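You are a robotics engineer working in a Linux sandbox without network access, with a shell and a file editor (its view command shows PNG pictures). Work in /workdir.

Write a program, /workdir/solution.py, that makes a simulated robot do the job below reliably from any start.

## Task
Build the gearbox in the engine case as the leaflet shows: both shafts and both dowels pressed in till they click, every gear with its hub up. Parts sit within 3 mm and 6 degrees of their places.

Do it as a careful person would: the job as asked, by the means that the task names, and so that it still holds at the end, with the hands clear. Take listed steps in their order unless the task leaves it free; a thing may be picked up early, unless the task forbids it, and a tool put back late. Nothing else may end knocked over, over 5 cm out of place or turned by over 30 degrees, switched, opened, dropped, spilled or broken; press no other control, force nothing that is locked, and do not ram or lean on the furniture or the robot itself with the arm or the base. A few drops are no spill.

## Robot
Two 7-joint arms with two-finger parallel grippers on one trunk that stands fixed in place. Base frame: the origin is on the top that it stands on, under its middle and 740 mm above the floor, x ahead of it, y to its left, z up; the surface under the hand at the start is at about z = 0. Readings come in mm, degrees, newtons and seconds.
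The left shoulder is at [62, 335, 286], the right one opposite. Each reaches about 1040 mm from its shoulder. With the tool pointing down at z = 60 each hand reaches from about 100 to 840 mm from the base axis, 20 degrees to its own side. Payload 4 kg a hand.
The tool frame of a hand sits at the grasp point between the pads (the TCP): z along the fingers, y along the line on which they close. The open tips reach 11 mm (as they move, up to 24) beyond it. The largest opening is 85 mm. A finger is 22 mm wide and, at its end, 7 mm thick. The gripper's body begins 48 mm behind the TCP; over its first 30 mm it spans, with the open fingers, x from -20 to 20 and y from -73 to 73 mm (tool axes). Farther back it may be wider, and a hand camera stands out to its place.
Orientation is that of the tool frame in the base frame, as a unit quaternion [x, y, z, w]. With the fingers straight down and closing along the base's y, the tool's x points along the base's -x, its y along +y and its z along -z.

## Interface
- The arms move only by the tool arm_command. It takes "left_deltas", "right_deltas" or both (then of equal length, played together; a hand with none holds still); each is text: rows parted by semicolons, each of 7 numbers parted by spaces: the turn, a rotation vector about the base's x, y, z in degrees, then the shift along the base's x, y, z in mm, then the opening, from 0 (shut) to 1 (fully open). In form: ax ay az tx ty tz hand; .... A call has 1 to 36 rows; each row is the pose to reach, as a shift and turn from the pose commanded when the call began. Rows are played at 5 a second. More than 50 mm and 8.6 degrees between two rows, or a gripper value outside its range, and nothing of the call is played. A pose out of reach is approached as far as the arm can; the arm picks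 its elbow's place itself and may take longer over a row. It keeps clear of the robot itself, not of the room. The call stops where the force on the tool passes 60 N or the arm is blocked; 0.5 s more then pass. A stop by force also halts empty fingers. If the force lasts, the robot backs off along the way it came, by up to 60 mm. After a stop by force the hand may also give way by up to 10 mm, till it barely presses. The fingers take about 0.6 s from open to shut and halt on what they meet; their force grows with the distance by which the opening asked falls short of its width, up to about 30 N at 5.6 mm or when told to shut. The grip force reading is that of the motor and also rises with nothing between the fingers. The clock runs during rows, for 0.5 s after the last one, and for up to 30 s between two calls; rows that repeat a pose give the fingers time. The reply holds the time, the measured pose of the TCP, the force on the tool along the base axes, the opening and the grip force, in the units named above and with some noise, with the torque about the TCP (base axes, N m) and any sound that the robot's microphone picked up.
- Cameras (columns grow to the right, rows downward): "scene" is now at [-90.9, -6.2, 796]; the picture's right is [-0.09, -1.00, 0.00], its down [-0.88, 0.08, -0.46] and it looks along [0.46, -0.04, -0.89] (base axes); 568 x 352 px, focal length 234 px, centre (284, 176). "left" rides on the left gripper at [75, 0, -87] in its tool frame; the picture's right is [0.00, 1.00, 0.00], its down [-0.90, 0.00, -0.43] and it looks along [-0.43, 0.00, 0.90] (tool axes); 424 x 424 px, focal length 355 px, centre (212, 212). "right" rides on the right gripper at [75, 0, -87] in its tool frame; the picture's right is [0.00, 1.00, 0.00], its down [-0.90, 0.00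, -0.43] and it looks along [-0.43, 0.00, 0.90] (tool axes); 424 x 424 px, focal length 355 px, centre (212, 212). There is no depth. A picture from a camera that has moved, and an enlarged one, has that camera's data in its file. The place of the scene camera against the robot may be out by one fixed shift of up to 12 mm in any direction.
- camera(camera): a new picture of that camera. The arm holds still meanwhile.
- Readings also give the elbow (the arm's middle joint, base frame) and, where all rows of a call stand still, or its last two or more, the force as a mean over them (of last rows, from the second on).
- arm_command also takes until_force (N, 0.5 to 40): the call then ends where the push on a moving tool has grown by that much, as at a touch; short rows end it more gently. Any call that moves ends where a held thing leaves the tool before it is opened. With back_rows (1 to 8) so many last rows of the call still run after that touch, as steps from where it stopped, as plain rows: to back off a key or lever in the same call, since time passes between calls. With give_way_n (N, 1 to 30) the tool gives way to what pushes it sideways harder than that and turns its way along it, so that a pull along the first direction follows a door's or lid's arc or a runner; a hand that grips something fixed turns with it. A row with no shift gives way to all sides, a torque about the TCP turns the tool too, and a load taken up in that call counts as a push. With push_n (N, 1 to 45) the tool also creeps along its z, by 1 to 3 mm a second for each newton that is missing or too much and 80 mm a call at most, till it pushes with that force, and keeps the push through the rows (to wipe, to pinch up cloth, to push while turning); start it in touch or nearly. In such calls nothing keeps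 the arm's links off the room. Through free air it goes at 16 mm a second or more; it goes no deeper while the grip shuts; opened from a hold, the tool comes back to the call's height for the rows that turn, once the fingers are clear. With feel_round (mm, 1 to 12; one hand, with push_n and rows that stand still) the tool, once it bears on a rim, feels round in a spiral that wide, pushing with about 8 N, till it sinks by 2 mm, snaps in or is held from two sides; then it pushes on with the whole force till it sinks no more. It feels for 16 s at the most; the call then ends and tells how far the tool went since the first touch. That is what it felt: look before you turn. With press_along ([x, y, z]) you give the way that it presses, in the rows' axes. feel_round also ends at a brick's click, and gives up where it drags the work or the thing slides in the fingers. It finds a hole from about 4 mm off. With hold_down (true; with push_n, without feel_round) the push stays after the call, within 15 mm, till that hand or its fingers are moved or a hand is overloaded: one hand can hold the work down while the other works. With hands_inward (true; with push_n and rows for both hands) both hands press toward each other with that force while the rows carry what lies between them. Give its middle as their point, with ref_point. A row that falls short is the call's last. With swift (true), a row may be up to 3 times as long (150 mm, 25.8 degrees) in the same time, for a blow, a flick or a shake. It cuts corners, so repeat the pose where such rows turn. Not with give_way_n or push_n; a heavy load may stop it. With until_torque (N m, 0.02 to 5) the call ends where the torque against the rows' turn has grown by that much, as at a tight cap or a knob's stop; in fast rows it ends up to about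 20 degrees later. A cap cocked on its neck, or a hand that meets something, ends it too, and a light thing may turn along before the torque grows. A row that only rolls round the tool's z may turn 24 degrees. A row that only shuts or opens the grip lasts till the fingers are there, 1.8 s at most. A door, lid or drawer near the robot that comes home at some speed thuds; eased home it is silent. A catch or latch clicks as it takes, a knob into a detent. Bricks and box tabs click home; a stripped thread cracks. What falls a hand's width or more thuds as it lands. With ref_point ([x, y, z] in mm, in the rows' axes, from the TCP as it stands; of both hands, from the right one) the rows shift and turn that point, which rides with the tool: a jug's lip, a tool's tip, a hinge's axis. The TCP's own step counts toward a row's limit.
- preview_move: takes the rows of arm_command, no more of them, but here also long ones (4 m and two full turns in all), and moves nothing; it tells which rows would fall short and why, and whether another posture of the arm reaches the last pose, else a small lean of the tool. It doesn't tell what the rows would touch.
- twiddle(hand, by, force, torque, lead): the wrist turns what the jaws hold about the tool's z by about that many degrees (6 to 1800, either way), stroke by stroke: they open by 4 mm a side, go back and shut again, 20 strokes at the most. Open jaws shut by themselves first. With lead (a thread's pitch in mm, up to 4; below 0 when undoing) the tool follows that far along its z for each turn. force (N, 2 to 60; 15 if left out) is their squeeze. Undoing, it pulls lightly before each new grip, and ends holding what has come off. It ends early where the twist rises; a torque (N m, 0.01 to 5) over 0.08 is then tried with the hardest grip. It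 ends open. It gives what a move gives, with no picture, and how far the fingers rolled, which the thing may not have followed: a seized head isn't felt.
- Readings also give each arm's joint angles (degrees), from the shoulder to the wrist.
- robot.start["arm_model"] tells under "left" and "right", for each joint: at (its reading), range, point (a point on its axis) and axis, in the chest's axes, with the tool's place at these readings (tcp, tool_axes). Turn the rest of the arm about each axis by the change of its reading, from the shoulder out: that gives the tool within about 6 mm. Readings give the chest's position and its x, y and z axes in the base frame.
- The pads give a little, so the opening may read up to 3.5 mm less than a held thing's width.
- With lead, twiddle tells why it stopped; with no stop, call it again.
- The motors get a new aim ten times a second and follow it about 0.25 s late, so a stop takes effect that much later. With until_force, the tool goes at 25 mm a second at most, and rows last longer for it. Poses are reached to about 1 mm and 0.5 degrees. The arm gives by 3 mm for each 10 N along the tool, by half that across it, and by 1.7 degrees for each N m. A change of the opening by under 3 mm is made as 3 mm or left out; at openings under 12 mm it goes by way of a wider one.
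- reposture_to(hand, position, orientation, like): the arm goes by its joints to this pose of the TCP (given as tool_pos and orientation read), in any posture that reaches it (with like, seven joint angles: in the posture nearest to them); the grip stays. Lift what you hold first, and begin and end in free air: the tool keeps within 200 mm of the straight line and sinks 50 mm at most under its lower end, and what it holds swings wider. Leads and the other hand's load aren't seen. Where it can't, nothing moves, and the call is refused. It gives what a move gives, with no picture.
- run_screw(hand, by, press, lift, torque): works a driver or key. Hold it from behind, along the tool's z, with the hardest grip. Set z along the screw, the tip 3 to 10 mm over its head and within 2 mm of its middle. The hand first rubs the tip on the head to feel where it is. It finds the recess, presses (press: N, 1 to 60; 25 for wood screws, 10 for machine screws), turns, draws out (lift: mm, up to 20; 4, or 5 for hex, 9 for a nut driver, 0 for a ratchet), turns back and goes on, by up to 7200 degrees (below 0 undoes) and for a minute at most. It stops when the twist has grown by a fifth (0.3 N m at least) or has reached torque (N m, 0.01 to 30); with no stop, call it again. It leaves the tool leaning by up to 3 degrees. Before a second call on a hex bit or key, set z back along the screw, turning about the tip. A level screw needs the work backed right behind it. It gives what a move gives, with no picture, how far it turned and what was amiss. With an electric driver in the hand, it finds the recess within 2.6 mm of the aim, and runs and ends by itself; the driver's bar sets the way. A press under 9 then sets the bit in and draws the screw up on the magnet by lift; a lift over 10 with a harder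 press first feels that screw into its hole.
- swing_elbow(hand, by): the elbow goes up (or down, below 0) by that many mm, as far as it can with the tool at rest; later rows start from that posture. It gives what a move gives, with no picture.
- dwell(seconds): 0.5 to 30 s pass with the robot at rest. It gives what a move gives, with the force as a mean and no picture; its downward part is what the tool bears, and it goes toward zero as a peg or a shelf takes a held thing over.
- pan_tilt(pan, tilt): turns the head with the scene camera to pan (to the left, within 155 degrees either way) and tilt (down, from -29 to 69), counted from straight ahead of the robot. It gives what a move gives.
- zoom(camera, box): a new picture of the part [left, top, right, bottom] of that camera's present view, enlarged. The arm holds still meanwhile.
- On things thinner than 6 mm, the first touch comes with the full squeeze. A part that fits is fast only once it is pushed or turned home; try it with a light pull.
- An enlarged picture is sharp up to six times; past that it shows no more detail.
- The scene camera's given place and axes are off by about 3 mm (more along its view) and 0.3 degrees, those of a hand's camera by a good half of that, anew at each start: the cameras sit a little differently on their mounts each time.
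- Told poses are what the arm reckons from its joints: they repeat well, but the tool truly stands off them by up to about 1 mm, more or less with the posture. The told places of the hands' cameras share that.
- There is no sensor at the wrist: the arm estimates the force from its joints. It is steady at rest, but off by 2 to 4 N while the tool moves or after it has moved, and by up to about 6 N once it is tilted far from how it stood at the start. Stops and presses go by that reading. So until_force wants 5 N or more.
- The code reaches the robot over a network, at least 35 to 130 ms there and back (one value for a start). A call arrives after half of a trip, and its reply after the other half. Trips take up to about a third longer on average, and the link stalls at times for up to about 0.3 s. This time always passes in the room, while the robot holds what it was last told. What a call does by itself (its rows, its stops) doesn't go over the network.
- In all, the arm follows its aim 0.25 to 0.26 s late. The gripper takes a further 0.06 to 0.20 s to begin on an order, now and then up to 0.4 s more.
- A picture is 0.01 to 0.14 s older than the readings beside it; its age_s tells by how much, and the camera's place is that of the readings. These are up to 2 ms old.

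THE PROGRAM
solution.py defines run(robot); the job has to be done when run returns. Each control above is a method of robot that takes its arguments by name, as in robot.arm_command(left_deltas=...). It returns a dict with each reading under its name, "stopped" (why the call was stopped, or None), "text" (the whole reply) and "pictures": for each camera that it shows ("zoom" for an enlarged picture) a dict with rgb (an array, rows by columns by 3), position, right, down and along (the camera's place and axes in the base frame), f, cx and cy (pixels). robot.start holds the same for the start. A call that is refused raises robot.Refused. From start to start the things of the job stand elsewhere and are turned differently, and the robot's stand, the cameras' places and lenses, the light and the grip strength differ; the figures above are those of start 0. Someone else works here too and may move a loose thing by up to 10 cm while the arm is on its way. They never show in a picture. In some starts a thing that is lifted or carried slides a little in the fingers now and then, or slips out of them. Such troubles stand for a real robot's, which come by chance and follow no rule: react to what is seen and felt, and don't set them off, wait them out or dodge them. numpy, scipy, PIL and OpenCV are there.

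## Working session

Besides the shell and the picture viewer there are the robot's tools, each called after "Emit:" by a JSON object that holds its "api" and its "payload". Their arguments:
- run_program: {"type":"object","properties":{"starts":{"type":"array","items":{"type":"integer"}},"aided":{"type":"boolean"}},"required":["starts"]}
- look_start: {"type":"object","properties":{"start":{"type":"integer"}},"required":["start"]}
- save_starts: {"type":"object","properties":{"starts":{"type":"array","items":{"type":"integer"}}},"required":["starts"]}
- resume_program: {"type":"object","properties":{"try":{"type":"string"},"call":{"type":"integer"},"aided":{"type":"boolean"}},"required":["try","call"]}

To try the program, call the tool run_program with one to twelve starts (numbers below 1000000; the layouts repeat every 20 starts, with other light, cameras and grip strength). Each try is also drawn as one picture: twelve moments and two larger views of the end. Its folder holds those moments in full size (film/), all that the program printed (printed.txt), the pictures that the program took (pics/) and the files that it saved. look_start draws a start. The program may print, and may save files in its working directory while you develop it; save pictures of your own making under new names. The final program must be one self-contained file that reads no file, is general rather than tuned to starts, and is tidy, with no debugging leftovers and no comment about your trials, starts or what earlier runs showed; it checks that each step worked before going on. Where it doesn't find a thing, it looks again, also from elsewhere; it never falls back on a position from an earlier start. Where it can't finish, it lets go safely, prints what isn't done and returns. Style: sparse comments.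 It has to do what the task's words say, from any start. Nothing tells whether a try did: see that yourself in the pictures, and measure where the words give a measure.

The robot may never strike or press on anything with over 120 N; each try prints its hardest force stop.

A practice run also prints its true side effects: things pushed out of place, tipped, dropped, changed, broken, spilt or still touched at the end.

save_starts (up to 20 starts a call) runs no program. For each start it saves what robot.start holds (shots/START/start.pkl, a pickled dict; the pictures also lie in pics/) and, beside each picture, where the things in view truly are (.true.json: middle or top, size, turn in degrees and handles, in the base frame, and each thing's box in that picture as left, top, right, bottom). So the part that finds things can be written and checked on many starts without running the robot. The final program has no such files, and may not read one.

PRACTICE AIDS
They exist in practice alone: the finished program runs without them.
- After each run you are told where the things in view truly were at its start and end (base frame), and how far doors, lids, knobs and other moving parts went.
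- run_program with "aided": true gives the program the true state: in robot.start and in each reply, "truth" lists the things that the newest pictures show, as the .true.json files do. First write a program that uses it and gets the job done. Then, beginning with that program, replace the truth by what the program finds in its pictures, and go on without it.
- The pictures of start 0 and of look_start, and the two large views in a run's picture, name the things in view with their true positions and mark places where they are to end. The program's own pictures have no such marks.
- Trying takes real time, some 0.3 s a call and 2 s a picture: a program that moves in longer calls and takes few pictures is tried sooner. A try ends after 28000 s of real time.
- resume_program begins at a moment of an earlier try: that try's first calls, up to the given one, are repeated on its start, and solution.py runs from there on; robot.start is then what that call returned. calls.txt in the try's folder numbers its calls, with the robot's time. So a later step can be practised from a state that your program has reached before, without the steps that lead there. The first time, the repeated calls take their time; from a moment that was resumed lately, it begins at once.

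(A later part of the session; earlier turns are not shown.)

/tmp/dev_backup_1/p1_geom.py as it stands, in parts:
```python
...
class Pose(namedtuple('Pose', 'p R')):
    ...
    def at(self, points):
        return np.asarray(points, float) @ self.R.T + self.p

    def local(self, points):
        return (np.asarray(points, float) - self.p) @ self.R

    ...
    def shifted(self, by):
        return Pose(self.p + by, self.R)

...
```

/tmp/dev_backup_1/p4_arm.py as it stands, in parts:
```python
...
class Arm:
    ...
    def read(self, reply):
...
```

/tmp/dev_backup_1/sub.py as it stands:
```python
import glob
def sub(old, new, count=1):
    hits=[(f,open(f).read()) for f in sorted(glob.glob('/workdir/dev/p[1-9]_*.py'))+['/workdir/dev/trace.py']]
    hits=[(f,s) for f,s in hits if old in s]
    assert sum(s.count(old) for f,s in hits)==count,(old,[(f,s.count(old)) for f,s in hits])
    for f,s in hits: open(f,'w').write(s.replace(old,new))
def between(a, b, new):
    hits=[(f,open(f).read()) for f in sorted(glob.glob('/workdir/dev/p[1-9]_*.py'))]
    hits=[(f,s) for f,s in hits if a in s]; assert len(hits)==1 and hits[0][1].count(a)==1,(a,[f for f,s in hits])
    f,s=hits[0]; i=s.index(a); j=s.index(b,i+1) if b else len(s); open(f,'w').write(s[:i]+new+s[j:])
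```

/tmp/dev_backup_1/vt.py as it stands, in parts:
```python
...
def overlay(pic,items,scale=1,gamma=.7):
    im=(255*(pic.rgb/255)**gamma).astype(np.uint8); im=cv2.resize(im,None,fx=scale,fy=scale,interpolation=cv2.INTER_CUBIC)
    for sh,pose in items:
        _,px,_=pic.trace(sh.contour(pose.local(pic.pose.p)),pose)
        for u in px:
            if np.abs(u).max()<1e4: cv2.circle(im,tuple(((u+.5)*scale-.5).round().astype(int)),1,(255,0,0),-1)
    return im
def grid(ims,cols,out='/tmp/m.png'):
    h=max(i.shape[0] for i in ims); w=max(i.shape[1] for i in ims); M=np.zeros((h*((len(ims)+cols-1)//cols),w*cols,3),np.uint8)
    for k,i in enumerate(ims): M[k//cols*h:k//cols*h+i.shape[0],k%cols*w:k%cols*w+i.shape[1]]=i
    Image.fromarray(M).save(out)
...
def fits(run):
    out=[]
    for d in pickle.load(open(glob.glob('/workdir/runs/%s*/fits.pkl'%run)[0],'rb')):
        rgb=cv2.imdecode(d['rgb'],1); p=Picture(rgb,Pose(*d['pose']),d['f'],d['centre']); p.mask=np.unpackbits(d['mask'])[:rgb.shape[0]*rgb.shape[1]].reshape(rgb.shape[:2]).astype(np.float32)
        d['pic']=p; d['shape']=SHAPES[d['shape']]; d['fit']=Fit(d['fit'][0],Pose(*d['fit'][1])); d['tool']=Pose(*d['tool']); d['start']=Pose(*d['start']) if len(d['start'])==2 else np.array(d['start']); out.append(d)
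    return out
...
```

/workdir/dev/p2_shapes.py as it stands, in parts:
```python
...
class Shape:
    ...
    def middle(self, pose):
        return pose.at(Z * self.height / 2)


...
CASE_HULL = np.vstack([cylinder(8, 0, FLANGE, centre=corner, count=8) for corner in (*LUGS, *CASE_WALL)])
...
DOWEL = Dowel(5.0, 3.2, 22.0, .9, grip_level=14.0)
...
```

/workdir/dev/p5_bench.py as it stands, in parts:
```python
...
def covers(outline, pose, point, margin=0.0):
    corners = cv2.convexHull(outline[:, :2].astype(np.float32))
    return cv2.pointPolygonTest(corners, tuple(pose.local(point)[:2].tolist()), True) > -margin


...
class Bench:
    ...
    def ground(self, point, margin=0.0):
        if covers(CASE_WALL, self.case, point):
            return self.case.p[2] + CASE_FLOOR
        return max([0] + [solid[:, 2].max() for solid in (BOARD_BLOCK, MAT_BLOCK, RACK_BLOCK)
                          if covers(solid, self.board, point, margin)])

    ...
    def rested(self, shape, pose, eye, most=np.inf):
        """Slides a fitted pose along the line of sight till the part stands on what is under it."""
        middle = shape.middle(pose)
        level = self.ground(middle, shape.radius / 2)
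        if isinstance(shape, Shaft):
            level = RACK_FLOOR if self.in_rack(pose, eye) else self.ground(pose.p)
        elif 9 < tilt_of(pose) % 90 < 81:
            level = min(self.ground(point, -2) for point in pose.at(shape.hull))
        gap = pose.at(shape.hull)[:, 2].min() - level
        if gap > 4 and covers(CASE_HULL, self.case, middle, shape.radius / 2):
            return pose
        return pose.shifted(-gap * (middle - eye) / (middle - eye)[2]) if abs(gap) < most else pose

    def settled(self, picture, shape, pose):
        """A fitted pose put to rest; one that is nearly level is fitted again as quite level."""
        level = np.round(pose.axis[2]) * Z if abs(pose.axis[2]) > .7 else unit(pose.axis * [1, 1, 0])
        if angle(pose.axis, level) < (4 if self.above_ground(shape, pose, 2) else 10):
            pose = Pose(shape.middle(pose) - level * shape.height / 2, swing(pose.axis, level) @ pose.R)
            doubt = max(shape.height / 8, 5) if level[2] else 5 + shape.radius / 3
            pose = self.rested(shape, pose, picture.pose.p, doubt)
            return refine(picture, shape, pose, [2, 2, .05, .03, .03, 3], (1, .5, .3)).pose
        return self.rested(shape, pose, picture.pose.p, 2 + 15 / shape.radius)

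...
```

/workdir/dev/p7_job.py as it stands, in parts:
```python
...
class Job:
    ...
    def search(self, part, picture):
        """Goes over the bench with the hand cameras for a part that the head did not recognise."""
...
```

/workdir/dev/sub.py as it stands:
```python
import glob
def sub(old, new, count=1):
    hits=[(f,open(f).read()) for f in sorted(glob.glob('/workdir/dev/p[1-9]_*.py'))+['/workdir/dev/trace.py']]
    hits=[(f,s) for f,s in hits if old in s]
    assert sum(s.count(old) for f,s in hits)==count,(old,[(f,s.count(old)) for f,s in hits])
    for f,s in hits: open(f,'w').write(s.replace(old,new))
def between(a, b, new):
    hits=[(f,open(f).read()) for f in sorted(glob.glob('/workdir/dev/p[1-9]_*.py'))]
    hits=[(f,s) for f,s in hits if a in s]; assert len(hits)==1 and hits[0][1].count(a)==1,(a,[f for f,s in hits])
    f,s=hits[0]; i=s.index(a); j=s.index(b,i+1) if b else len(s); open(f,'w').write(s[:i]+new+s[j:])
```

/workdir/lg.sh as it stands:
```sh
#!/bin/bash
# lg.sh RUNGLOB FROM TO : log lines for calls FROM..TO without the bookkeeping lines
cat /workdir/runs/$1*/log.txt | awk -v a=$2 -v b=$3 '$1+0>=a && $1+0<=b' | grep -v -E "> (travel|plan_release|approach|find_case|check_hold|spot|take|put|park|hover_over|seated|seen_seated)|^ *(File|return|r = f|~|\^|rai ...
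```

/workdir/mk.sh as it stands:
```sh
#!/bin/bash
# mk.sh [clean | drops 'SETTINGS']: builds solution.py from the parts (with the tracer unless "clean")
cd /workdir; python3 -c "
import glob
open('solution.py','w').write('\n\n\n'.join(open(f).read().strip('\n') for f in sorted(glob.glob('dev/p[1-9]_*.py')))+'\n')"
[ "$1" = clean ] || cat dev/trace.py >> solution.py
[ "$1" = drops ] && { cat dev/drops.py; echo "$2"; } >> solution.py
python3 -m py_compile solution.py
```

```bash
cd /workdir; cat > /tmp/h2.py <<'E'
exec(open('/workdir/dev/vt.py').read())
ims=[]
for run,n in (('038_start131',360),('035_start121',315),('038_start130',327)):
    for d in fits(run):
        if d['where']!='check_hold' or d['n']!=n: continue
        p,sh,hold=d['pic'],DOWEL,d['start']
        ts=[t for t in d['truth'] if t['name']=='hollow dowel']
        m=d['tool'].at(sh.middle(hold)); t=min(ts,key=lambda t:np.linalg.norm(m-t['centre']))
        tr=d['tool'].local(t['centre']); f=d['fit'].pose
        print(run,sh.middle(hold),sh.middle(f),tr,t)
        ims+=[overlay(p,[]),overlay(p,[(sh,f)]),overlay(p,[(sh,f.shifted([0,0,(tr-sh.middle(f))[2]]))])]
grid(ims,3)
E
python3 /tmp/h2.py; ./lg.sh 035_start121 300 325
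```

```text
038_start131 [ 0.05 -0.   27.34] [ 0.05  0.04 26.17] [ 2.44 -0.49 20.99] {'name': 'hollow dowel', 'centre': [319.0, -137.0, 89.0], 'size': [10.0, 10.0, 22.0], 'yaw': -122.0, 'tilt': 180, 'foot_top_z': [78.0, 100.0]}
035_start121 [-0.34 -0.   27.21] [-0.34  0.05 26.51] [ 1.98  0.4  22.11] {'name': 'hollow dowel', 'centre': [369.0, -139.0, 89.0], 'size': [10.0, 10.0, 22.0], 'yaw': 78.0, 'tilt': 180, 'foot_top_z': [78.0, 100.0]}
038_start130 [-0.34  0.   27.23] [-0.34 -0.12 27.69] [ 0.19  0.77 26.4 ] {'name': 'hollow dowel', 'centre': [366.0, 14.0, 83.0], 'size': [10.0, 10.0, 22.0], 'yaw': -168.0, 'tilt': 2, 'foot_top_z': [71.0, 94.0]}
300 540.0 . arm l [405.2 195.2 73.9] az45 t44.9 F [ 0. -0.1 2. ] w 22.1 
300 540.0 > advance second dowel
301 541.3 . arm l [405.2 195.2 99.6] az45 t44.9 F [ 0.3 -1. 1.5] w 44.0 
302 544.3 . rep l [390.4 180.2 93.4] az-0 t0.3 F [0.4 1.9 1.4] w 44.0 
303 545.3 . arm l [390.5 180.4 93.5] az0 t0.3 F [1.2 1.9 1.6] w 44.0 
303 545.3 > examine second dowel
304 545.3 ~ find 0.84 [387.7 179.6 17.9] moved [-2.5 -0.6 -5.2] tilt 1.1
304 545.3 ~ refine 0.87 [387.7 179.6 17.9] moved [-0. 0. 0.] tilt 0.0
304 545.3 = True TRUE [390.0, 180.0, 23.0] t180 err [-2.3 -0.4 -5.1] t0
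305 547.2 . arm l [387.2 179.8 88.3] az0 t0.3 F [0.4 2.6 2.7] w 24.0 
305 547.2 = grasp 4.9 left [387.7 179.6 45.5] w 10 open 24
306 548.4 . arm l [387.1 179.4 65.6] az0 t0.3 F [1.1 1.1 1.4] w 24.0 
307 548.4 ~ polish 0.81 [387.5 179.9 18. ] moved [-0.2 0.3 0. ] tilt 0.0
308 550.2 . arm l {'uf': 8} [387.7 180.1 45.2] az0 t0.2 F [-2.1 -0.1 0.1] w 24.0 
309 551.5 . arm l [387.7 180.1 45.2] az0 t0.3 F [-2. -0.2 0.1] w 9.6 
310 553.1 . arm l [387.4 180.1 85.3] az0 t0.3 F [0.9 0.2 0.5] w 9.6 
310 553.1 = fit 1.5 [ 368.1 -137. 67.7] open 22
311 554.5 . arm l [387.5 179.5 140. ] az0 t0.3 F [-0.9 1.5 0.7] w 9.6 
312 557.2 . rep l [ 368.1 -137.2 140.3] az-60 t0.1 F [-0.2 3.2 2.1] w 9.6 
313 558.2 . arm l [ 368.3 -137. 111.1] az-60 t0.3 F [0.8 1.8 0.9] w 9.6 
314 558.2 ~ refine 0.77 [324.8 -61.6 26.1] moved [-0.6 0.7 -0.3] tilt 0.1
315 558.2 ~ polish 0.72 [-0.3 0. 26.5] moved [-0. 0. -0.7] tilt 179.8
315 558.2 = True TRUE [369.0, -139.0, 89.0] t180 err [-0.8 2.2 -4.8] t0
315 558.2 = fit 1.5 [ 367.8 -136.1 67. ] open 22
315 558.2 > press_in second dowel
316 560.7 . arm l {'uf': 8} [ 367.1 -135.6 78.9] az-60 t0.3 F [0.5 0.7 1.9] w 9.6 
317 563.2 . arm l {'uf': 8} [ 367.8 -136.5 72.4] az-60 t0.4 F [0.1 1.7 2.1] w 9.6 ['row 9 : FORCE']
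318 566.0 . arm l {'uf': 30} [ 368.6 -137.9 65.9] az-60 t0.9 F [-1.4 3.7 15.1] w 9.6 
319 567.0 . arm l [ 367.5 -135.5 65.6] az-60 t0.3 F [-0.3 1.3 1.3] w 9.6 
320 568.4 . arm l [ 367.5 -135.7 65.7] az-60 t0.4 F [-0.1 1.4 1.3] w 22.1 
321 569.9 . arm l [ 368.2 -136.1 121.7] az-60 t0.4 F [0.8 2. 0.5] w 22.1 
321 569.9 > press_home second dowel
322 571.0 . arm l [ 367.2 -136.2 100.1] az-60 t0.2 F [1.3 2.4 3. ] w 22.1 
323 572.2 . arm l [ 367.1 -136.2 100.9] az-60 t0.2 F [1.3 1.8 2. ] w 0.0 
324 577.0 . arm l {'uf': 38} [ 367.9 -136.1 75.3] az-60 t0.4 F [-2.1 9.6 27.1] w 0.0 ['heard: snap']
325 578.3 . arm l [ 367.2 -136. 100.1] az-60 t0.1 F [ 0.2 -0.2 1.6] w 0.0 
325 578.3 > leave 
```

View /tmp/m.png

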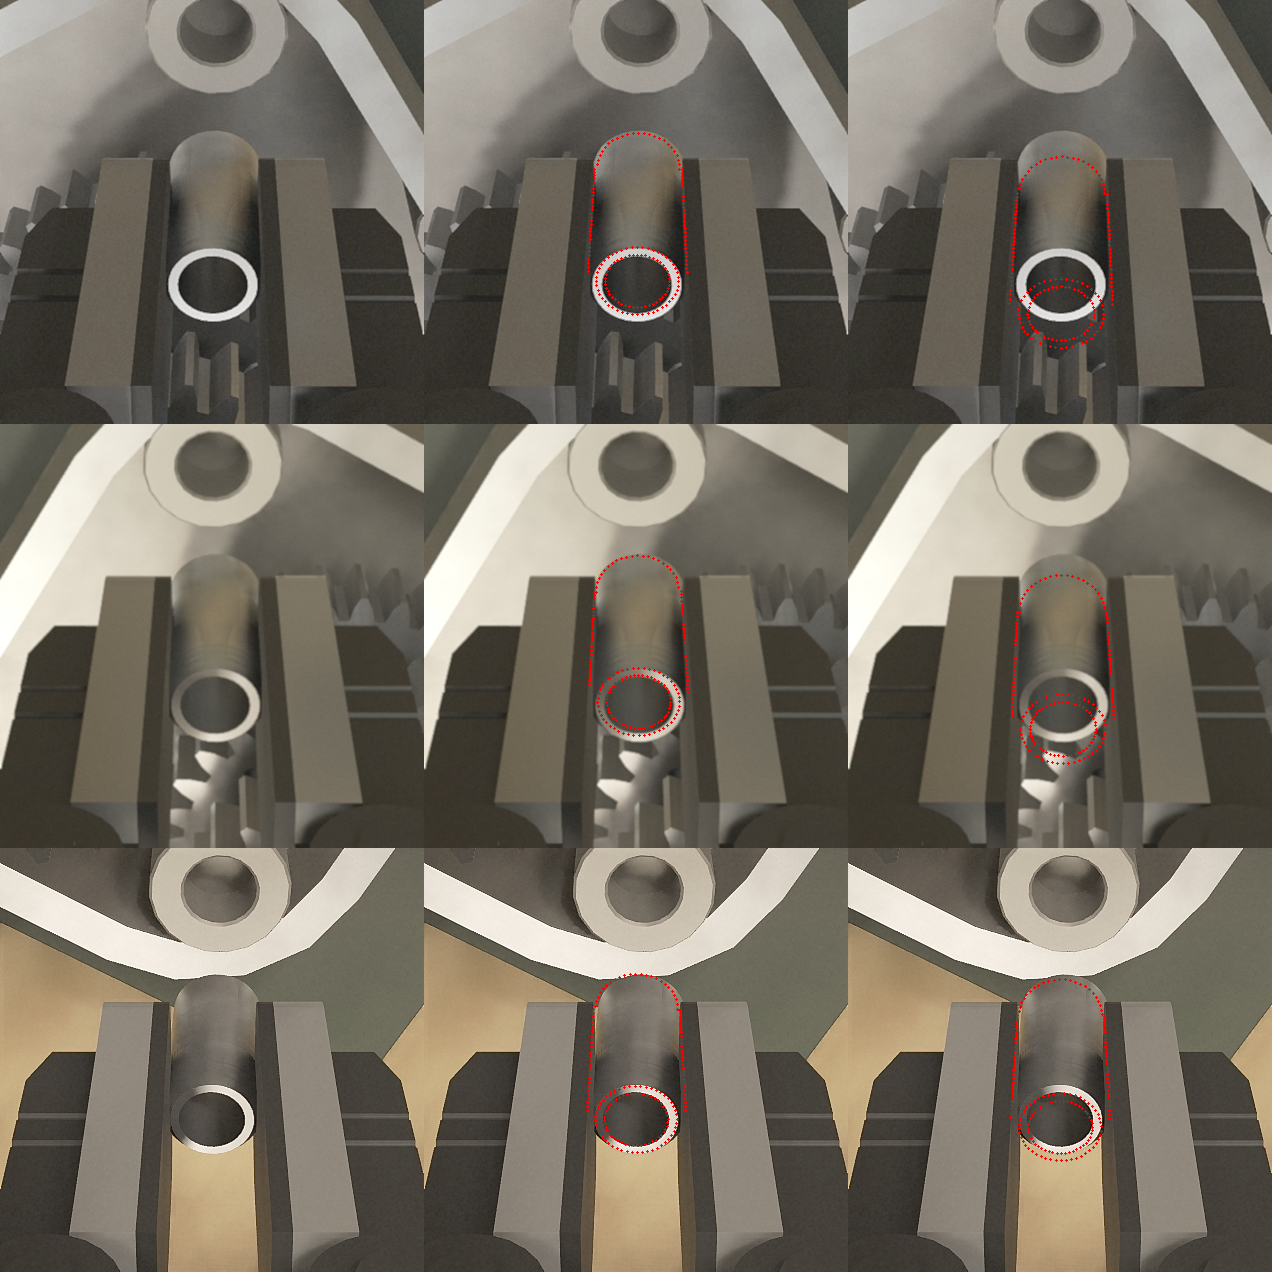

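```bash
cd /workdir; python3 - <<'E'
exec(open('dev/sub.py').read())
sub("""        gap = pose.at(shape.hull)[:, 2].min() - level
        if gap > 4 and covers(CASE_HULL, self.case, middle, shape.radius / 2):
            return pose
        return pose.shifted(-gap * (middle - eye) / (middle - eye)[2]) if abs(gap) < most else pose
""","""        lowest = pose.at(shape.hull)[:, 2].min()
        if abs(lowest - level) > most or lowest > level + 4 and covers(CASE_HULL, self.case, middle, shape.radius / 2):
            level = max(lowest, min(level, self.ground(middle, -shape.radius)))
        return pose.shifted((level - lowest) * (middle - eye) / (middle - eye)[2])
""")
sub("doubt = max(shape.height / 8, 5) if level[2] else 5 + shape.radius / 3","doubt = max(shape.height / 8, 45 / shape.radius, 5) if level[2] else 5 + shape.radius / 3")
E
./mk.sh; awk 'length>120' dev/p*.py; cat dev/p2_shapes.py | grep -n -E "^[A-Z_, ]+ = " | head -60
# how far off were the last looks before a grasp, over recent runs
cat runs/03[458]*/log.txt | grep -E "^ *[0-9]+ +[0-9.]+ +(> examine|= True TRUE)" | awk '/> examine/{n=$5" "$6" "$7} /= True TRUE/{if(n!="")print n,$0; n=""}' | python3 -c "
import sys,re,collections,numpy as np
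D=collections.defaultdict(list)
for l in sys.stdin:
    m=re.search(r'err \[(.*?)\] t(\d+)',l)
    if not m: continue
    e=np.array(m[1].split(),float); t=int(m[2]); k='dowel' if 'dowel' in l[:25] else 'bush' if 'bush' in l[:25] else 'shaft' if 'shaft' in l[:25] else 'gear'
    D[k,'up' if t<5 or t>175 else 'lie' if abs(t-90)<5 else 'lean'].append(e)
for k,v in sorted(D.items()):
    v=np.abs(np.array(v)); print(k,len(v),'z',np.sort(v[:,2])[::-1][:8],'xy',np.sort(np.hypot(v[:,0],v[:,1]))[::-1][:8].round(1))
"
```

```text
229:CASE_FLOOR, DECK, BOSS_TOP, FLANGE = 5.0, 18.5, 24.6, 26.0
230:CRANK_BEARING, MAIN_BEARING, COUNTER_BEARING = (-73.7, 0), (0, 0), (41.7, 0)
231:BOSSES = (-108.2, -34.2), (74.6, 42.4)
232:LUGS = (-73.7, 61.5), (-1.6, 60.2), (90.5, -6), (66.6, -61.2), (-11.6, -71), (-73.6, -63), (-133.9, 11.6)
233:CASE_MIDDLE = -20, 0, DECK
234:CASE_WALL = np.array([(-132, 0), (-128, 23), (-115, 42), (-96, 54), (-74, 58), (67, 56), (83, 50), (89, 34), (89, -36),
236:CASE = Outline(*(ring(r, DECK, MAIN_BEARING) for r in (6.4, 8.8, 12.4, 17.7)),
241:CASE_POSTS = [cylinder(31.5, CASE_FLOOR, DECK, centre=CRANK_BEARING),
244:CASE_RIBS = [np.vstack([cylinder(1.8, 13, centre=CRANK_BEARING + r * heading(a)[:2]) for r in (31, 54)])
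246:CASE_HULL = np.vstack([cylinder(8, 0, FLANGE, centre=corner, count=8) for corner in (*LUGS, *CASE_WALL)])
249:BOARD_BLOCK = block((-350, 350), (-130, 130), (0, 12))
250:MAT_BLOCK = block((-130, 130), (-114, 66), (12, 14))
251:RACK_BLOCK = block((161, 279), (70, 110), (12, 30))
252:RACK_FLOOR = 16.0
253:RACK_HOLES = (190, 90, RACK_FLOOR), (250, 90, RACK_FLOOR)
254:BOARD = Outline(strokes([(-350, -130, 12), (350, -130, 12), (350, 130, 12), (-350, 130, 12), (-350, -130, 12)], 3))
257:LEAFLET_SLOPE, LEAFLET_TOP = np.tan(np.radians(30)), 270
258:LEAFLET_SHEET = np.array([(x, z * LEAFLET_SLOPE - 2, z)
260:LEAFLET = Outline(strokes([(-210, 30, 52), (-210, 0, 0), (210, 0, 0), (210, 30, 52)], 3))
263:PADS = Outline(*(strokes(np.array(edge) * [1, side, 1], .6) for side in (-1, 1) for edge in (
268:MAIN_SHAFT, COUNTERSHAFT = Shaft(8.2, 5.8, 32, 79, 12), Shaft(8.4, 7.4, 16, 94, 10)
269:SILVER = [Gear(teeth) for teeth in (35, 30, 26, 22)]
270:BLACK = [Gear(teeth) for teeth in (17, 21, 25)]
271:BUSH = Tube(11.9, 8.55, 11.0, .3, grip_level=1.0)
272:DOWEL = Dowel(5.0, 3.2, 22.0, .9, grip_level=14.0)
275:STEPS = [('black main shaft', MAIN_SHAFT, MAIN_BEARING, 6), ('silver countershaft', COUNTERSHAFT, COUNTER_BEARING, 6),
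282:SHAFT_TOP = 116.0
('bush', 'lean') 3 z [1.9 0.8 0.2] xy [3.3 1.5 1.1]
('bush', 'up') 33 z [0.5 0.5 0.5 0.5 0.5 0.5 0.5 0.5] xy [1.3 1.1 1.1 0.9 0.9 0.9 0.8 0.8]
('dowel', 'lean') 13 z [7.2 2.2 1.1 1.1 1.  0.9 0.8 0.7] xy [2.9 1.4 1.2 1.1 1.  1.  0.9 0.9]
('dowel', 'lie') 99 z [1.9 1.4 0.  0.  0.  0.  0.  0. ] xy [2.3 2.2 2.1 2.1 1.7 1.7 1.4 1.4]
('dowel', 'up') 72 z [5.9 5.1 0.  0.  0.  0.  0.  0. ] xy [2.3 2.3 2.  1.6 1.6 1.2 1.1 1.1]
('gear', 'lean') 61 z [5.1 3.7 3.7 3.2 0.6 0.6 0.6 0.6] xy [3.1 2.6 2.3 1.7 1.7 1.4 1.3 1.3]
('gear', 'up') 196 z [1. 1. 0. 0. 0. 0. 0. 0.] xy [1.9 1.7 1.7 1.5 1.5 1.5 1.5 1.4]
('shaft', 'up') 73 z [14.   0.5  0.   0.   0.   0.   0.   0. ] xy [5.  2.  1.3 1.2 1.1 1.1 1.  1. ]
```

Emit:
{"api": "run_program", "payload": {"starts": [131,142,143,144,145,146,147,148,149,150,151,152], "aided": true}}

```text
start 131: the program ran to its end; ended at 644 s after 360 calls; force stops 0; side effects: none; picture: runs/039_start131/film.png
truly, at the start (base frame, mm): largest silver gear middle [153.0, 183.0, 16.0], turned -11.0 degrees; small black gear middle [429.0, -122.0, 20.0], turned 14.0 degrees; large silver gear middle [418.0, 202.0, 20.0], turned -14.0 degrees; middle black gear middle [153.0, -327.0, 14.0], turned -57.0 degrees; small silver gear middle [295.0, 157.0, 20.0], turned -172.0 degrees; large black gear middle [148.0, 12.0, 14.0], turned -152.0 degrees; smallest silver gear middle [192.0, 294.0, 20.0], turned -18.0 degrees; bronze bush middle [439.0, -320.0, 12.0], turned -21.0 degrees; black main shaft middle [390.0, -230.0, 71.0], turned -90.0 degrees; silver countershaft middle [390.0, -290.0, 71.0], turned -90.0 degrees; hollow dowel middle [382.0, -190.0, 17.0], turned -30.0 degrees; gearbox leaflet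 middle [575.0, -40.0, 133.0], turned -90.0 degrees; gearbox parts board middle [300.0, -40.0, 15.0], turned -90.0 degrees; left engine case middle [271.0, -40.0, 27.0], turned -90.0 degrees; orange shop t-shirt middle [357.0, 533.0, 44.0], its own corners (two of the hem, then the upper outer ends) [[349.0, 627.0, 3.0], [376.0, 523.0, 2.0], [229.0, 614.0, 12.0], [417.0, 602.0, 1.0]], the middle of its top edge [326.0, 423.0, 5.0], 12% lying open
truly, at the end (base frame, mm): largest silver gear middle [275.0, -103.0, 44.0], turned -54.0 degrees; large silver gear middle [275.0, -103.0, 60.0], turned 33.0 degrees; small silver gear middle [276.0, -103.0, 76.0], turned -147.0 degrees; large black gear middle [276.0, -62.0, 92.0], turned -64.0 degrees; smallest silver gear middle [275.0, -103.0, 92.0], turned 12.0 degrees; black main shaft middle [275.0, -62.0, 75.0], turned -59.0 degrees; silver countershaft middle [275.0, -103.0, 75.0], turned -11.0 degrees; hollow dowel middle [318.0, -136.0, 41.0], turned 48.0 degrees; orange shop t-shirt middle [357.0, 533.0, 44.0], its own corners (two of the hem, then the upper outer ends) [[349.0, 627.0, 3.0], [376.0, 523.0, 2.0], [229.0, 614.0, 12.0], [417.0, 602.0, 1.0]], the middle of its top edge [326.0, 423.0, 5.0], 12% lying open
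fitted 12, 360 calls, sim 643 s, real 502 s []

start 142: the program ran to its end; ended at 590 s after 334 calls; force stops 0; side effects: none; picture: runs/039_start142/film.png
truly, at the start (base frame, mm): largest silver gear middle [237.0, 308.0, 20.0], turned 127.0 degrees; small black gear middle [475.0, 150.0, 20.0], turned 147.0 degrees; large silver gear middle [296.0, 426.0, 15.0], turned -55.0 degrees; middle black gear middle [196.0, -278.0, 8.0], turned -45.0 degrees; small silver gear middle [457.0, 35.0, 20.0], turned 3.0 degrees; large black gear middle [180.0, -62.0, 8.0], turned -147.0 degrees; smallest silver gear middle [197.0, 181.0, 8.0], turned 133.0 degrees; bronze bush middle [476.0, -248.0, 18.0], turned -88.0 degrees; black main shaft middle [440.0, -130.0, 71.0], turned -90.0 degrees; silver countershaft middle [440.0, -190.0, 71.0], turned -90.0 degrees; hollow dowel middle [411.0, 203.0, 17.0], turned 169.0 degrees; left engine case middle [321.0, 60.0, 27.0], turned -90.0 degrees; gearbox parts board middle [350.0, 60.0, 15.0], turned -90.0 degrees; gearbox leaflet middle [616.0, 7.0, 133.0], turned -91.0 degrees
truly, at the end (base frame, mm): largest silver gear middle [325.0, -3.0, 44.0], turned 157.0 degrees; small black gear middle [325.0, 38.0, 60.0], turned 146.0 degrees; large silver gear middle [325.0, -3.0, 60.0], turned -133.0 degrees; small silver gear middle [325.0, -3.0, 76.0], turned 33.0 degrees; large black gear middle [325.0, 38.0, 92.0], turned 138.0 degrees; smallest silver gear middle [325.0, -3.0, 92.0], turned 58.0 degrees; black main shaft middle [325.0, 38.0, 75.0], turned -45.0 degrees; hollow dowel middle [368.0, -36.0, 41.0], turned 57.0 degrees; hollow dowel middle [291.0, 147.0, 41.0], turned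 -113.0 degrees; orange shop t-shirt middle [407.0, 633.0, 44.0], its own corners (two of the hem, then the upper outer ends) [[399.0, 727.0, 3.0], [426.0, 623.0, 2.0], [279.0, 714.0, 12.0], [467.0, 702.0, 1.0]], the middle of its top edge [375.0, 523.0, 5.0], 12% lying open
fitted 12, 334 calls, sim 590 s, real 511 s []

start 143: the program ran to its end; ended at 552 s after 320 calls; force stops 0; side effects: none; picture: runs/039_start143/film.png
truly, at the start (base frame, mm): largest silver gear middle [127.0, 121.0, 8.0], turned 13.0 degrees; small black gear middle [248.0, -228.0, 20.0], turned -175.0 degrees; large silver gear middle [405.0, 318.0, 17.0], turned 160.0 degrees; middle black gear middle [205.0, -357.0, 20.0], turned -38.0 degrees; small silver gear middle [313.0, 138.0, 20.0], turned -112.0 degrees; large black gear middle [150.0, -121.0, 14.0], turned -84.0 degrees; smallest silver gear middle [149.0, 266.0, 8.0], turned 57.0 degrees; bronze bush middle [271.0, -373.0, 18.0], turned 36.0 degrees; black main shaft middle [390.0, -230.0, 71.0], turned -90.0 degrees; silver countershaft middle [390.0, -290.0, 71.0], turned -90.0 degrees; hollow dowel middle [364.0, 109.0, 17.0], turned -90.0 degrees; hollow dowel middle [429.0, -157.0, 17.0], turned -159.0 degrees; gearbox leaflet middle [565.0, -91.0, 133.0], turned -90.0 degrees; gearbox parts board middle [300.0, -40.0, 15.0], turned -90.0 degrees; left engine case middle [271.0, -40.0, 27.0], turned -90.0 degrees
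truly, at the end (base frame, mm): largest silver gear middle [275.0, -103.0, 44.0], turned -50.0 degrees; large silver gear middle [275.0, -103.0, 60.0], turned 130.0 degrees; small silver gear middle [275.0, -103.0, 76.0], turned -112.0 degrees; large black gear middle [275.0, -62.0, 92.0], turned 20.0 degrees; smallest silver gear middle [275.0, -103.0, 92.0], turned 131.0 degrees; black main shaft middle [275.0, -62.0, 75.0], turned -60.0 degrees; hollow dowel middle [318.0, -136.0, 41.0], turned 87.0 degrees; orange shop t-shirt middle [358.0, 533.0, 44.0], its own corners (two of the hem, then the upper outer ends) [[350.0, 627.0, 3.0], [376.0, 523.0, 2.0], [229.0, 614.0, 12.0], [417.0, 602.0, 1.0]], the middle of its top edge [326.0, 423.0, 5.0], 12% lying open
fitted 12, 320 calls, sim 552 s, real 438 s []

start 144: the program ran to its end; ended at 714 s after 418 calls; force stops 0; side effects: none; picture: runs/039_start144/film.png
truly, at the start (base frame, mm): largest silver gear middle [235.0, 286.0, 20.0], turned -122.0 degrees; small black gear middle [449.0, 34.0, 20.0], turned 32.0 degrees; large silver gear middle [430.0, 296.0, 20.0], turned -16.0 degrees; middle black gear middle [183.0, -326.0, 8.0], turned 73.0 degrees; small silver gear middle [469.0, 101.0, 20.0], turned 113.0 degrees; large black gear middle [199.0, -107.0, 14.0], turned -139.0 degrees; smallest silver gear middle [191.0, 185.0, 8.0], turned -30.0 degrees; black main shaft middle [440.0, -230.0, 71.0], turned -90.0 degrees; silver countershaft middle [440.0, -290.0, 71.0], turned -90.0 degrees; hollow dowel middle [310.0, 118.0, 17.0], turned 146.0 degrees; hollow dowel middle [501.0, 177.0, 5.0], turned 177.0 degrees; left engine case middle [321.0, -40.0, 27.0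], turned -90.0 degrees; gearbox parts board middle [350.0, -40.0, 15.0], turned -90.0 degrees; gearbox leaflet middle [621.0, 4.0, 133.0], turned -87.0 degrees
truly, at the end (base frame, mm): largest silver gear middle [325.0, -103.0, 44.0], turned -93.0 degrees; small black gear middle [325.0, -62.0, 60.0], turned 24.0 degrees; large silver gear middle [325.0, -103.0, 60.0], turned -119.0 degrees; small silver gear middle [326.0, -103.0, 76.0], turned 101.0 degrees; large black gear middle [326.0, -62.0, 92.0], turned -52.0 degrees; smallest silver gear middle [326.0, -103.0, 92.0], turned -105.0 degrees; hollow dowel middle [368.0, -136.0, 41.0], turned 57.0 degrees; hollow dowel middle [291.0, 47.0, 41.0], turned 106.0 degrees; orange shop t-shirt middle [407.0, 533.0, 44.0], its own corners (two of the hem, then the upper outer ends) [[399.0, 627.0, 3.0], [426.0, 523.0, 2.0], [279.0, 614.0, 12.0], [467.0, 602.0, 1.0]], the middle of its top edge [376.0, 423.0, 5.0], 12% lying open
fitted 12, 418 calls, sim 714 s, real 538 s ['215:bronze bush has been moved', '261:first dowel is not between fingers', '305:first dowel slipped out']

start 145: the program ran to its end; ended at 563 s after 321 calls; force stops 0; side effects: none; picture: runs/039_start145/film.png
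truly, at the start (base frame, mm): largest silver gear middle [144.0, 133.0, 14.0], turned -160.0 degrees; small black gear middle [306.0, -141.0, 20.0], turned -180.0 degrees; large silver gear middle [394.0, 325.0, 20.0], turned 13.0 degrees; middle black gear middle [162.0, -321.0, 16.0], turned 68.0 degrees; small silver gear middle [390.0, -100.0, 20.0], turned -51.0 degrees; large black gear middle [150.0, -91.0, 14.0], turned 67.0 degrees; smallest silver gear middle [159.0, 214.0, 15.0], turned 48.0 degrees; bronze bush middle [243.0, -380.0, 6.0], turned -27.0 degrees; black main shaft middle [390.0, -180.0, 71.0], turned -90.0 degrees; silver countershaft middle [390.0, -240.0, 71.0], turned -90.0 degrees; hollow dowel middle [373.0, 134.0, 18.0], turned 75.0 degrees; gearbox leaflet middle [558.0, 21.0, 133.0], turned -94.0 degrees; gearbox parts board middle [300.0, 10.0, 15.0], turned -90.0 degrees; left engine case middle [271.0, 10.0, 27.0], turned -90.0 degrees
truly, at the end (base frame, mm): largest silver gear middle [275.0, -53.0, 44.0], turned 135.0 degrees; large silver gear middle [275.0, -53.0, 60.0], turned -96.0 degrees; small silver gear middle [275.0, -53.0, 76.0], turned -66.0 degrees; large black gear middle [275.0, -12.0, 92.0], turned 169.0 degrees; smallest silver gear middle [275.0, -53.0, 92.0], turned -45.0 degrees; black main shaft middle [275.0, -12.0, 75.0], turned -30.0 degrees; hollow dowel middle [318.0, -86.0, 41.0], turned -8.0 degrees; orange shop t-shirt middle [357.0, 583.0, 44.0], its own corners (two of the hem, then the upper outer ends) [[349.0, 677.0, 3.0], [376.0, 573.0, 2.0], [229.0, 664.0, 12.0], [417.0, 652.0, 1.0]], the middle of its top edge [326.0, 473.0, 5.0], 12% lying open
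fitted 12, 321 calls, sim 563 s, real 455 s []

start 146: the program ran to its end; ended at 633 s after 349 calls; force stops 0; side effects: none; picture: runs/039_start146/film.png
truly, at the start (base frame, mm): largest silver gear middle [175.0, 319.0, 20.0], turned 154.0 degrees; small black gear middle [439.0, 88.0, 15.0], turned 49.0 degrees; large silver gear middle [200.0, 437.0, 8.0], turned -54.0 degrees; middle black gear middle [194.0, -245.0, 20.0], turned 138.0 degrees; small silver gear middle [423.0, 176.0, 20.0], turned 103.0 degrees; large black gear middle [121.0, -70.0, 8.0], turned 12.0 degrees; smallest silver gear middle [134.0, 196.0, 8.0], turned 145.0 degrees; bronze bush middle [351.0, -172.0, 18.0], turned 95.0 degrees; black main shaft middle [390.0, -130.0, 71.0], turned -90.0 degrees; silver countershaft middle [390.0, -190.0, 71.0], turned -90.0 degrees; hollow dowel middle [392.0, 229.0, 17.0], turned -38.0 degrees; hollow dowel middle [422.0, -162.0, 17.0], turned 177.0 degrees; gearbox leaflet middle [575.0, 47.0, 133.0], turned -88.0 degrees; left engine case middle [271.0, 60.0, 27.0], turned -90.0 degrees; gearbox parts board middle [300.0, 60.0, 15.0], turned -90.0 degrees
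truly, at the end (base frame, mm): largest silver gear middle [275.0, -3.0, 44.0], turned 136.0 degrees; small black gear middle [275.0, 38.0, 60.0], turned -13.0 degrees; large silver gear middle [275.0, -3.0, 60.0], turned 129.0 degrees; small silver gear middle [275.0, -3.0, 76.0], turned 148.0 degrees; large black gear middle [275.0, 38.0, 92.0], turned 72.0 degrees; smallest silver gear middle [275.0, -3.0, 92.0], turned 85.0 degrees; bronze bush middle [275.0, -3.0, 105.0], turned 140.0 degrees; black main shaft middle [275.0, 38.0, 75.0], turned -45.0 degrees; silver countershaft middle [275.0, -3.0, 75.0], turned -90.0 degrees; hollow dowel middle [241.0, 147.0, 41.0], turned -120.0 degrees; hollow dowel middle [318.0, -36.0, 41.0], turned -110.0 degrees; orange shop t-shirt middle [357.0, 633.0, 44.0], its own corners (two of the hem, then the upper outer ends) [[349.0, 727.0, 3.0], [376.0, 623.0, 2.0], [229.0, 714.0, 12.0], [417.0, 702.0, 1.0]], the middle of its top edge [325.0, 523.0, 5.0], 12% lying open
fitted 12, 349 calls, sim 633 s, real 502 s []

start 147: the program ran to its end; ended at 662 s after 371 calls; force stops 0; side effects: none; picture: runs/039_start147/film.png
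truly, at the start (base frame, mm): largest silver gear middle [133.0, 68.0, 8.0], turned 101.0 degrees; small black gear middle [414.0, -190.0, 20.0], turned -126.0 degrees; large silver gear middle [341.0, 222.0, 20.0], turned 113.0 degrees; middle black gear middle [175.0, -357.0, 20.0], turned 16.0 degrees; small silver gear middle [378.0, 114.0, 20.0], turned -121.0 degrees; large black gear middle [153.0, -131.0, 15.0], turned 56.0 degrees; smallest silver gear middle [202.0, 193.0, 20.0], turned 81.0 degrees; bronze bush middle [378.0, -438.0, 18.0], turned 7.0 degrees; black main shaft middle [390.0, -280.0, 71.0], turned -90.0 degrees; silver countershaft middle [390.0, -340.0, 71.0], turned -90.0 degrees; hollow dowel middle [427.0, -55.0, 17.0], turned 134.0 degrees; gearbox leaflet middle [561.0, -59.0, 133.0], turned -88.0 degrees; left engine case middle [271.0, -90.0, 27.0], turned -90.0 degrees; gearbox parts board middle [300.0, -90.0, 15.0], turned -90.0 degrees
truly, at the end (base frame, mm): largest silver gear middle [275.0, -153.0, 44.0], turned 25.0 degrees; small black gear middle [275.0, -112.0, 60.0], turned -115.0 degrees; large silver gear middle [275.0, -153.0, 60.0], turned 18.0 degrees; small silver gear middle [275.0, -153.0, 76.0], turned -95.0 degrees; large black gear middle [275.0, -112.0, 92.0], turned 168.0 degrees; smallest silver gear middle [275.0, -153.0, 92.0], turned 80.0 degrees; bronze bush middle [275.0, -153.0, 105.0], turned 23.0 degrees; black main shaft middle [275.0, -112.0, 75.0], turned -61.0 degrees; silver countershaft middle [275.0, -153.0, 75.0], turned -32.0 degrees; hollow dowel middle [318.0, -187.0, 41.0], turned 111.0 degrees; orange shop t-shirt middle [358.0, 483.0, 44.0], its own corners (two of the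 hem, then the upper outer ends) [[350.0, 577.0, 3.0], [376.0, 473.0, 2.0], [229.0, 564.0, 12.0], [417.0, 552.0, 1.0]], the middle of its top edge [326.0, 373.0, 5.0], 12% lying open
fitted 12, 370 calls, sim 662 s, real 500 s ['193:large black gear slipped out']

start 148: the program ran to its end; ended at 547 s after 323 calls; force stops 0; side effects: none; picture: runs/039_start148/film.png
truly, at the start (base frame, mm): largest silver gear middle [126.0, 190.0, 8.0], turned 3.0 degrees; small black gear middle [418.0, 128.0, 20.0], turned 112.0 degrees; large silver gear middle [422.0, 381.0, 20.0], turned 166.0 degrees; middle black gear middle [207.0, -198.0, 20.0], turned 61.0 degrees; small silver gear middle [356.0, 265.0, 20.0], turned -143.0 degrees; large black gear middle [310.0, -174.0, 20.0], turned -51.0 degrees; smallest silver gear middle [219.0, 396.0, 20.0], turned 159.0 degrees; bronze bush middle [272.0, -248.0, 18.0], turned -113.0 degrees; black main shaft middle [390.0, -130.0, 71.0], turned -90.0 degrees; silver countershaft middle [390.0, -190.0, 71.0], turned -90.0 degrees; gearbox leaflet middle [566.0, 108.0, 133.0], turned -93.0 degrees; gearbox parts board middle [300.0, 60.0, 15.0], turned -90.0 degrees; left engine case middle [271.0, 60.0, 27.0], turned -90.0 degrees
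truly, at the end (base frame, mm): largest silver gear middle [275.0, -3.0, 44.0], turned -41.0 degrees; small black gear middle [275.0, 38.0, 60.0], turned 64.0 degrees; large silver gear middle [275.0, -3.0, 60.0], turned 121.0 degrees; small silver gear middle [275.0, -3.0, 76.0], turned 127.0 degrees; large black gear middle [275.0, 39.0, 92.0], turned -37.0 degrees; smallest silver gear middle [275.0, -3.0, 92.0], turned 99.0 degrees; black main shaft middle [275.0, 38.0, 75.0], turned -44.0 degrees; hollow dowel middle [317.0, -36.0, 41.0], turned -13.0 degrees; orange shop t-shirt middle [358.0, 633.0, 44.0], its own corners (two of the hem, then the upper outer ends) [[350.0, 727.0, 3.0], [376.0, 623.0, 2.0], [229.0, 714.0, 12.0], [417.0, 702.0, 1.0]], the middle of its top edge [326.0, 523.0, 5.0], 12% lying open
fitted 12, 322 calls, sim 547 s, real 474 s []

start 149: the program ran to its end; ended at 514 s after 309 calls; force stops 0; side effects: none; picture: runs/039_start149/film.png
truly, at the start (base frame, mm): largest silver gear middle [199.0, 174.0, 15.0], turned -164.0 degrees; small black gear middle [328.0, -264.0, 20.0], turned 144.0 degrees; large silver gear middle [369.0, 290.0, 20.0], turned 35.0 degrees; middle black gear middle [199.0, -371.0, 8.0], turned -20.0 degrees; small silver gear middle [449.0, 67.0, 20.0], turned 7.0 degrees; large black gear middle [184.0, -36.0, 8.0], turned 155.0 degrees; smallest silver gear middle [209.0, 294.0, 15.0], turned 32.0 degrees; bronze bush middle [452.0, -379.0, 18.0], turned 115.0 degrees; black main shaft middle [440.0, -230.0, 71.0], turned -90.0 degrees; silver countershaft middle [440.0, -290.0, 71.0], turned -90.0 degrees; hollow dowel middle [479.0, -125.0, 17.0], turned -140.0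 degrees; gearbox leaflet middle [613.0, -43.0, 133.0], turned -89.0 degrees; gearbox parts board middle [350.0, -40.0, 15.0], turned -90.0 degrees; left engine case middle [321.0, -40.0, 27.0], turned -90.0 degrees
truly, at the end (base frame, mm): largest silver gear middle [325.0, -103.0, 44.0], turned 103.0 degrees; large silver gear middle [325.0, -103.0, 60.0], turned -56.0 degrees; small silver gear middle [325.0, -103.0, 76.0], turned -23.0 degrees; large black gear middle [325.0, -62.0, 92.0], turned 80.0 degrees; smallest silver gear middle [325.0, -103.0, 92.0], turned -30.0 degrees; bronze bush middle [325.0, -103.0, 105.0], turned 161.0 degrees; black main shaft middle [325.0, -62.0, 75.0], turned -60.0 degrees; silver countershaft middle [325.0, -103.0, 75.0], turned -30.0 degrees; hollow dowel middle [368.0, -136.0, 41.0], turned 52.0 degrees; orange shop t-shirt middle [408.0, 533.0, 44.0], its own corners (two of the hem, then the upper outer ends) [[400.0, 627.0, 3.0], [426.0, 523.0, 2.0], [279.0, 614.0, 12.0], [467.0, 602.0, 1.0]], the middle of its top edge [376.0, 423.0, 5.0], 12% lying open
fitted 12, 309 calls, sim 514 s, real 430 s []

start 150: the program ran to its end; ended at 603 s after 364 calls; force stops 0; side effects: none; picture: runs/039_start150/film.png
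truly, at the start (base frame, mm): largest silver gear middle [194.0, 416.0, 14.0], turned -166.0 degrees; small black gear middle [366.0, -44.0, 20.0], turned 77.0 degrees; large silver gear middle [367.0, 342.0, 20.0], turned 32.0 degrees; middle black gear middle [177.0, -195.0, 8.0], turned -22.0 degrees; small silver gear middle [467.0, 8.0, 20.0], turned 98.0 degrees; large black gear middle [197.0, 84.0, 8.0], turned 83.0 degrees; smallest silver gear middle [183.0, 323.0, 8.0], turned -14.0 degrees; bronze bush middle [298.0, -233.0, 18.0], turned 85.0 degrees; black main shaft middle [440.0, -80.0, 71.0], turned -90.0 degrees; silver countershaft middle [440.0, -140.0, 71.0], turned -90.0 degrees; hollow dowel middle [416.0, 24.0, 19.0], turned -85.0 degrees; hollow dowel middle [507.0, 175.0, 5.0], turned -47.0 degrees; left engine case middle [321.0, 110.0, 27.0], turned -90.0 degrees; gearbox parts board middle [350.0, 110.0, 15.0], turned -90.0 degrees; gearbox leaflet middle [625.0, 110.0, 133.0], turned -90.0 degrees; orange shop t-shirt middle [408.0, 683.0, 44.0], its own corners (two of the hem, then the upper outer ends) [[400.0, 777.0, 3.0], [426.0, 673.0, 2.0], [279.0, 764.0, 12.0], [467.0, 752.0, 1.0]], the middle of its top edge [376.0, 573.0, 5.0], 12% lying open
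truly, at the end (base frame, mm): largest silver gear middle [325.0, 47.0, 44.0], turned -90.0 degrees; large silver gear middle [325.0, 47.0, 60.0], turned -58.0 degrees; small silver gear middle [325.0, 47.0, 76.0], turned 98.0 degrees; large black gear middle [325.0, 88.0, 92.0], turned 173.0 degrees; smallest silver gear middle [325.0, 47.0, 92.0], turned -75.0 degrees; bronze bush middle [325.0, 47.0, 105.0], turned 145.0 degrees; black main shaft middle [325.0, 88.0, 75.0], turned -119.0 degrees; silver countershaft middle [325.0, 47.0, 75.0], turned -76.0 degrees; hollow dowel middle [368.0, 14.0, 41.0], turned -90.0 degrees; orange shop t-shirt middle [408.0, 683.0, 44.0], its own corners (two of the hem, then the upper outer ends) [[400.0, 777.0, 3.0], [426.0, 673.0, 2.0], [279.0, 764.0, 12.0], [467.0, 752.0, 1.0]], the middle of its top edge [376.0, 573.0, 5.0], 12% lying open
fitted 12, 364 calls, sim 603 s, real 492 s ['79:largest silver gear has been moved', '303:second dowel slipped out']

start 151: the program ran to its end; ended at 607 s after 341 calls; force stops 0; side effects: none; picture: runs/039_start151/film.png
truly, at the start (base frame, mm): largest silver gear middle [153.0, 183.0, 16.0], turned -11.0 degrees; small black gear middle [429.0, -122.0, 20.0], turned 14.0 degrees; large silver gear middle [418.0, 202.0, 20.0], turned -14.0 degrees; middle black gear middle [153.0, -327.0, 14.0], turned -57.0 degrees; small silver gear middle [295.0, 157.0, 20.0], turned -172.0 degrees; large black gear middle [148.0, 12.0, 14.0], turned -152.0 degrees; smallest silver gear middle [192.0, 294.0, 20.0], turned -18.0 degrees; bronze bush middle [439.0, -320.0, 12.0], turned -21.0 degrees; black main shaft middle [390.0, -230.0, 71.0], turned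 -90.0 degrees; silver countershaft middle [390.0, -290.0, 71.0], turned -90.0 degrees; hollow dowel middle [382.0, -190.0, 17.0], turned -30.0 degrees; gearbox leaflet middle [575.0, -40.0, 133.0], turned -90.0 degrees; gearbox parts board middle [300.0, -40.0, 15.0], turned -90.0 degrees; left engine case middle [271.0, -40.0, 27.0], turned -90.0 degrees
truly, at the end (base frame, mm): largest silver gear middle [275.0, -103.0, 44.0], turned -103.0 degrees; large silver gear middle [275.0, -103.0, 60.0], turned 3.0 degrees; small silver gear middle [276.0, -103.0, 76.0], turned -157.0 degrees; large black gear middle [275.0, -62.0, 92.0], turned -64.0 degrees; smallest silver gear middle [275.0, -103.0, 92.0], turned 13.0 degrees; black main shaft middle [275.0, -62.0, 75.0], turned -30.0 degrees; hollow dowel middle [318.0, -136.0, 41.0], turned -153.0 degrees; orange shop t-shirt middle [357.0, 533.0, 44.0], its own corners (two of the hem, then the upper outer ends) [[349.0, 627.0, 3.0], [376.0, 523.0, 2.0], [229.0, 614.0, 12.0], [417.0, 602.0, 1.0]], the middle of its top edge [326.0, 423.0, 5.0], 12% lying open
fitted 12, 341 calls, sim 606 s, real 490 s []

start 152: the program ran to its end; ended at 600 s after 331 calls; force stops 0; side effects: none; picture: runs/039_start152/film.png
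truly, at the start (base frame, mm): largest silver gear middle [170.0, 128.0, 8.0], turned -23.0 degrees; small black gear middle [490.0, -194.0, 15.0], turned -40.0 degrees; large silver gear middle [346.0, 331.0, 15.0], turned 118.0 degrees; middle black gear middle [268.0, -300.0, 20.0], turned -122.0 degrees; small silver gear middle [486.0, 175.0, 18.0], turned 176.0 degrees; large black gear middle [177.0, -78.0, 8.0], turned 119.0 degrees; smallest silver gear middle [207.0, 262.0, 15.0], turned -177.0 degrees; bronze bush middle [416.0, -370.0, 18.0], turned 85.0 degrees; black main shaft middle [440.0, -230.0, 71.0], turned -90.0 degrees; silver countershaft middle [440.0, -290.0, 71.0], turned -90.0 degrees; hollow dowel middle [503.0, 22.0, 5.0], turned -165.0 degrees; hollow dowel middle [293.0, -187.0, 17.0], turned -135.0 degrees; gearbox leaflet middle [628.0, -20.0, 133.0], turned -90.0 degrees; left engine case middle [321.0, -40.0, 27.0], turned -90.0 degrees; gearbox parts board middle [350.0, -40.0, 15.0], turned -90.0 degrees
truly, at the end (base frame, mm): largest silver gear middle [326.0, -103.0, 44.0], turned -54.0 degrees; large silver gear middle [325.0, -103.0, 60.0], turned 103.0 degrees; small silver gear middle [325.0, -103.0, 76.0], turned -78.0 degrees; large black gear middle [326.0, -62.0, 92.0], turned 60.0 degrees; smallest silver gear middle [326.0, -103.0, 92.0], turned 108.0 degrees; hollow dowel middle [368.0, -136.0, 41.0], turned -135.0 degrees; orange shop t-shirt middle [407.0, 533.0, 44.0], its own corners (two of the hem, then the upper outer ends) [[399.0, 627.0, 3.0], [426.0, 523.0, 2.0], [279.0, 614.0, 12.0], [467.0, 602.0, 1.0]], the middle of its top edge [376.0, 423.0, 5.0], 12% lying open
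fitted 12, 331 calls, sim 600 s, real 479 s []
```

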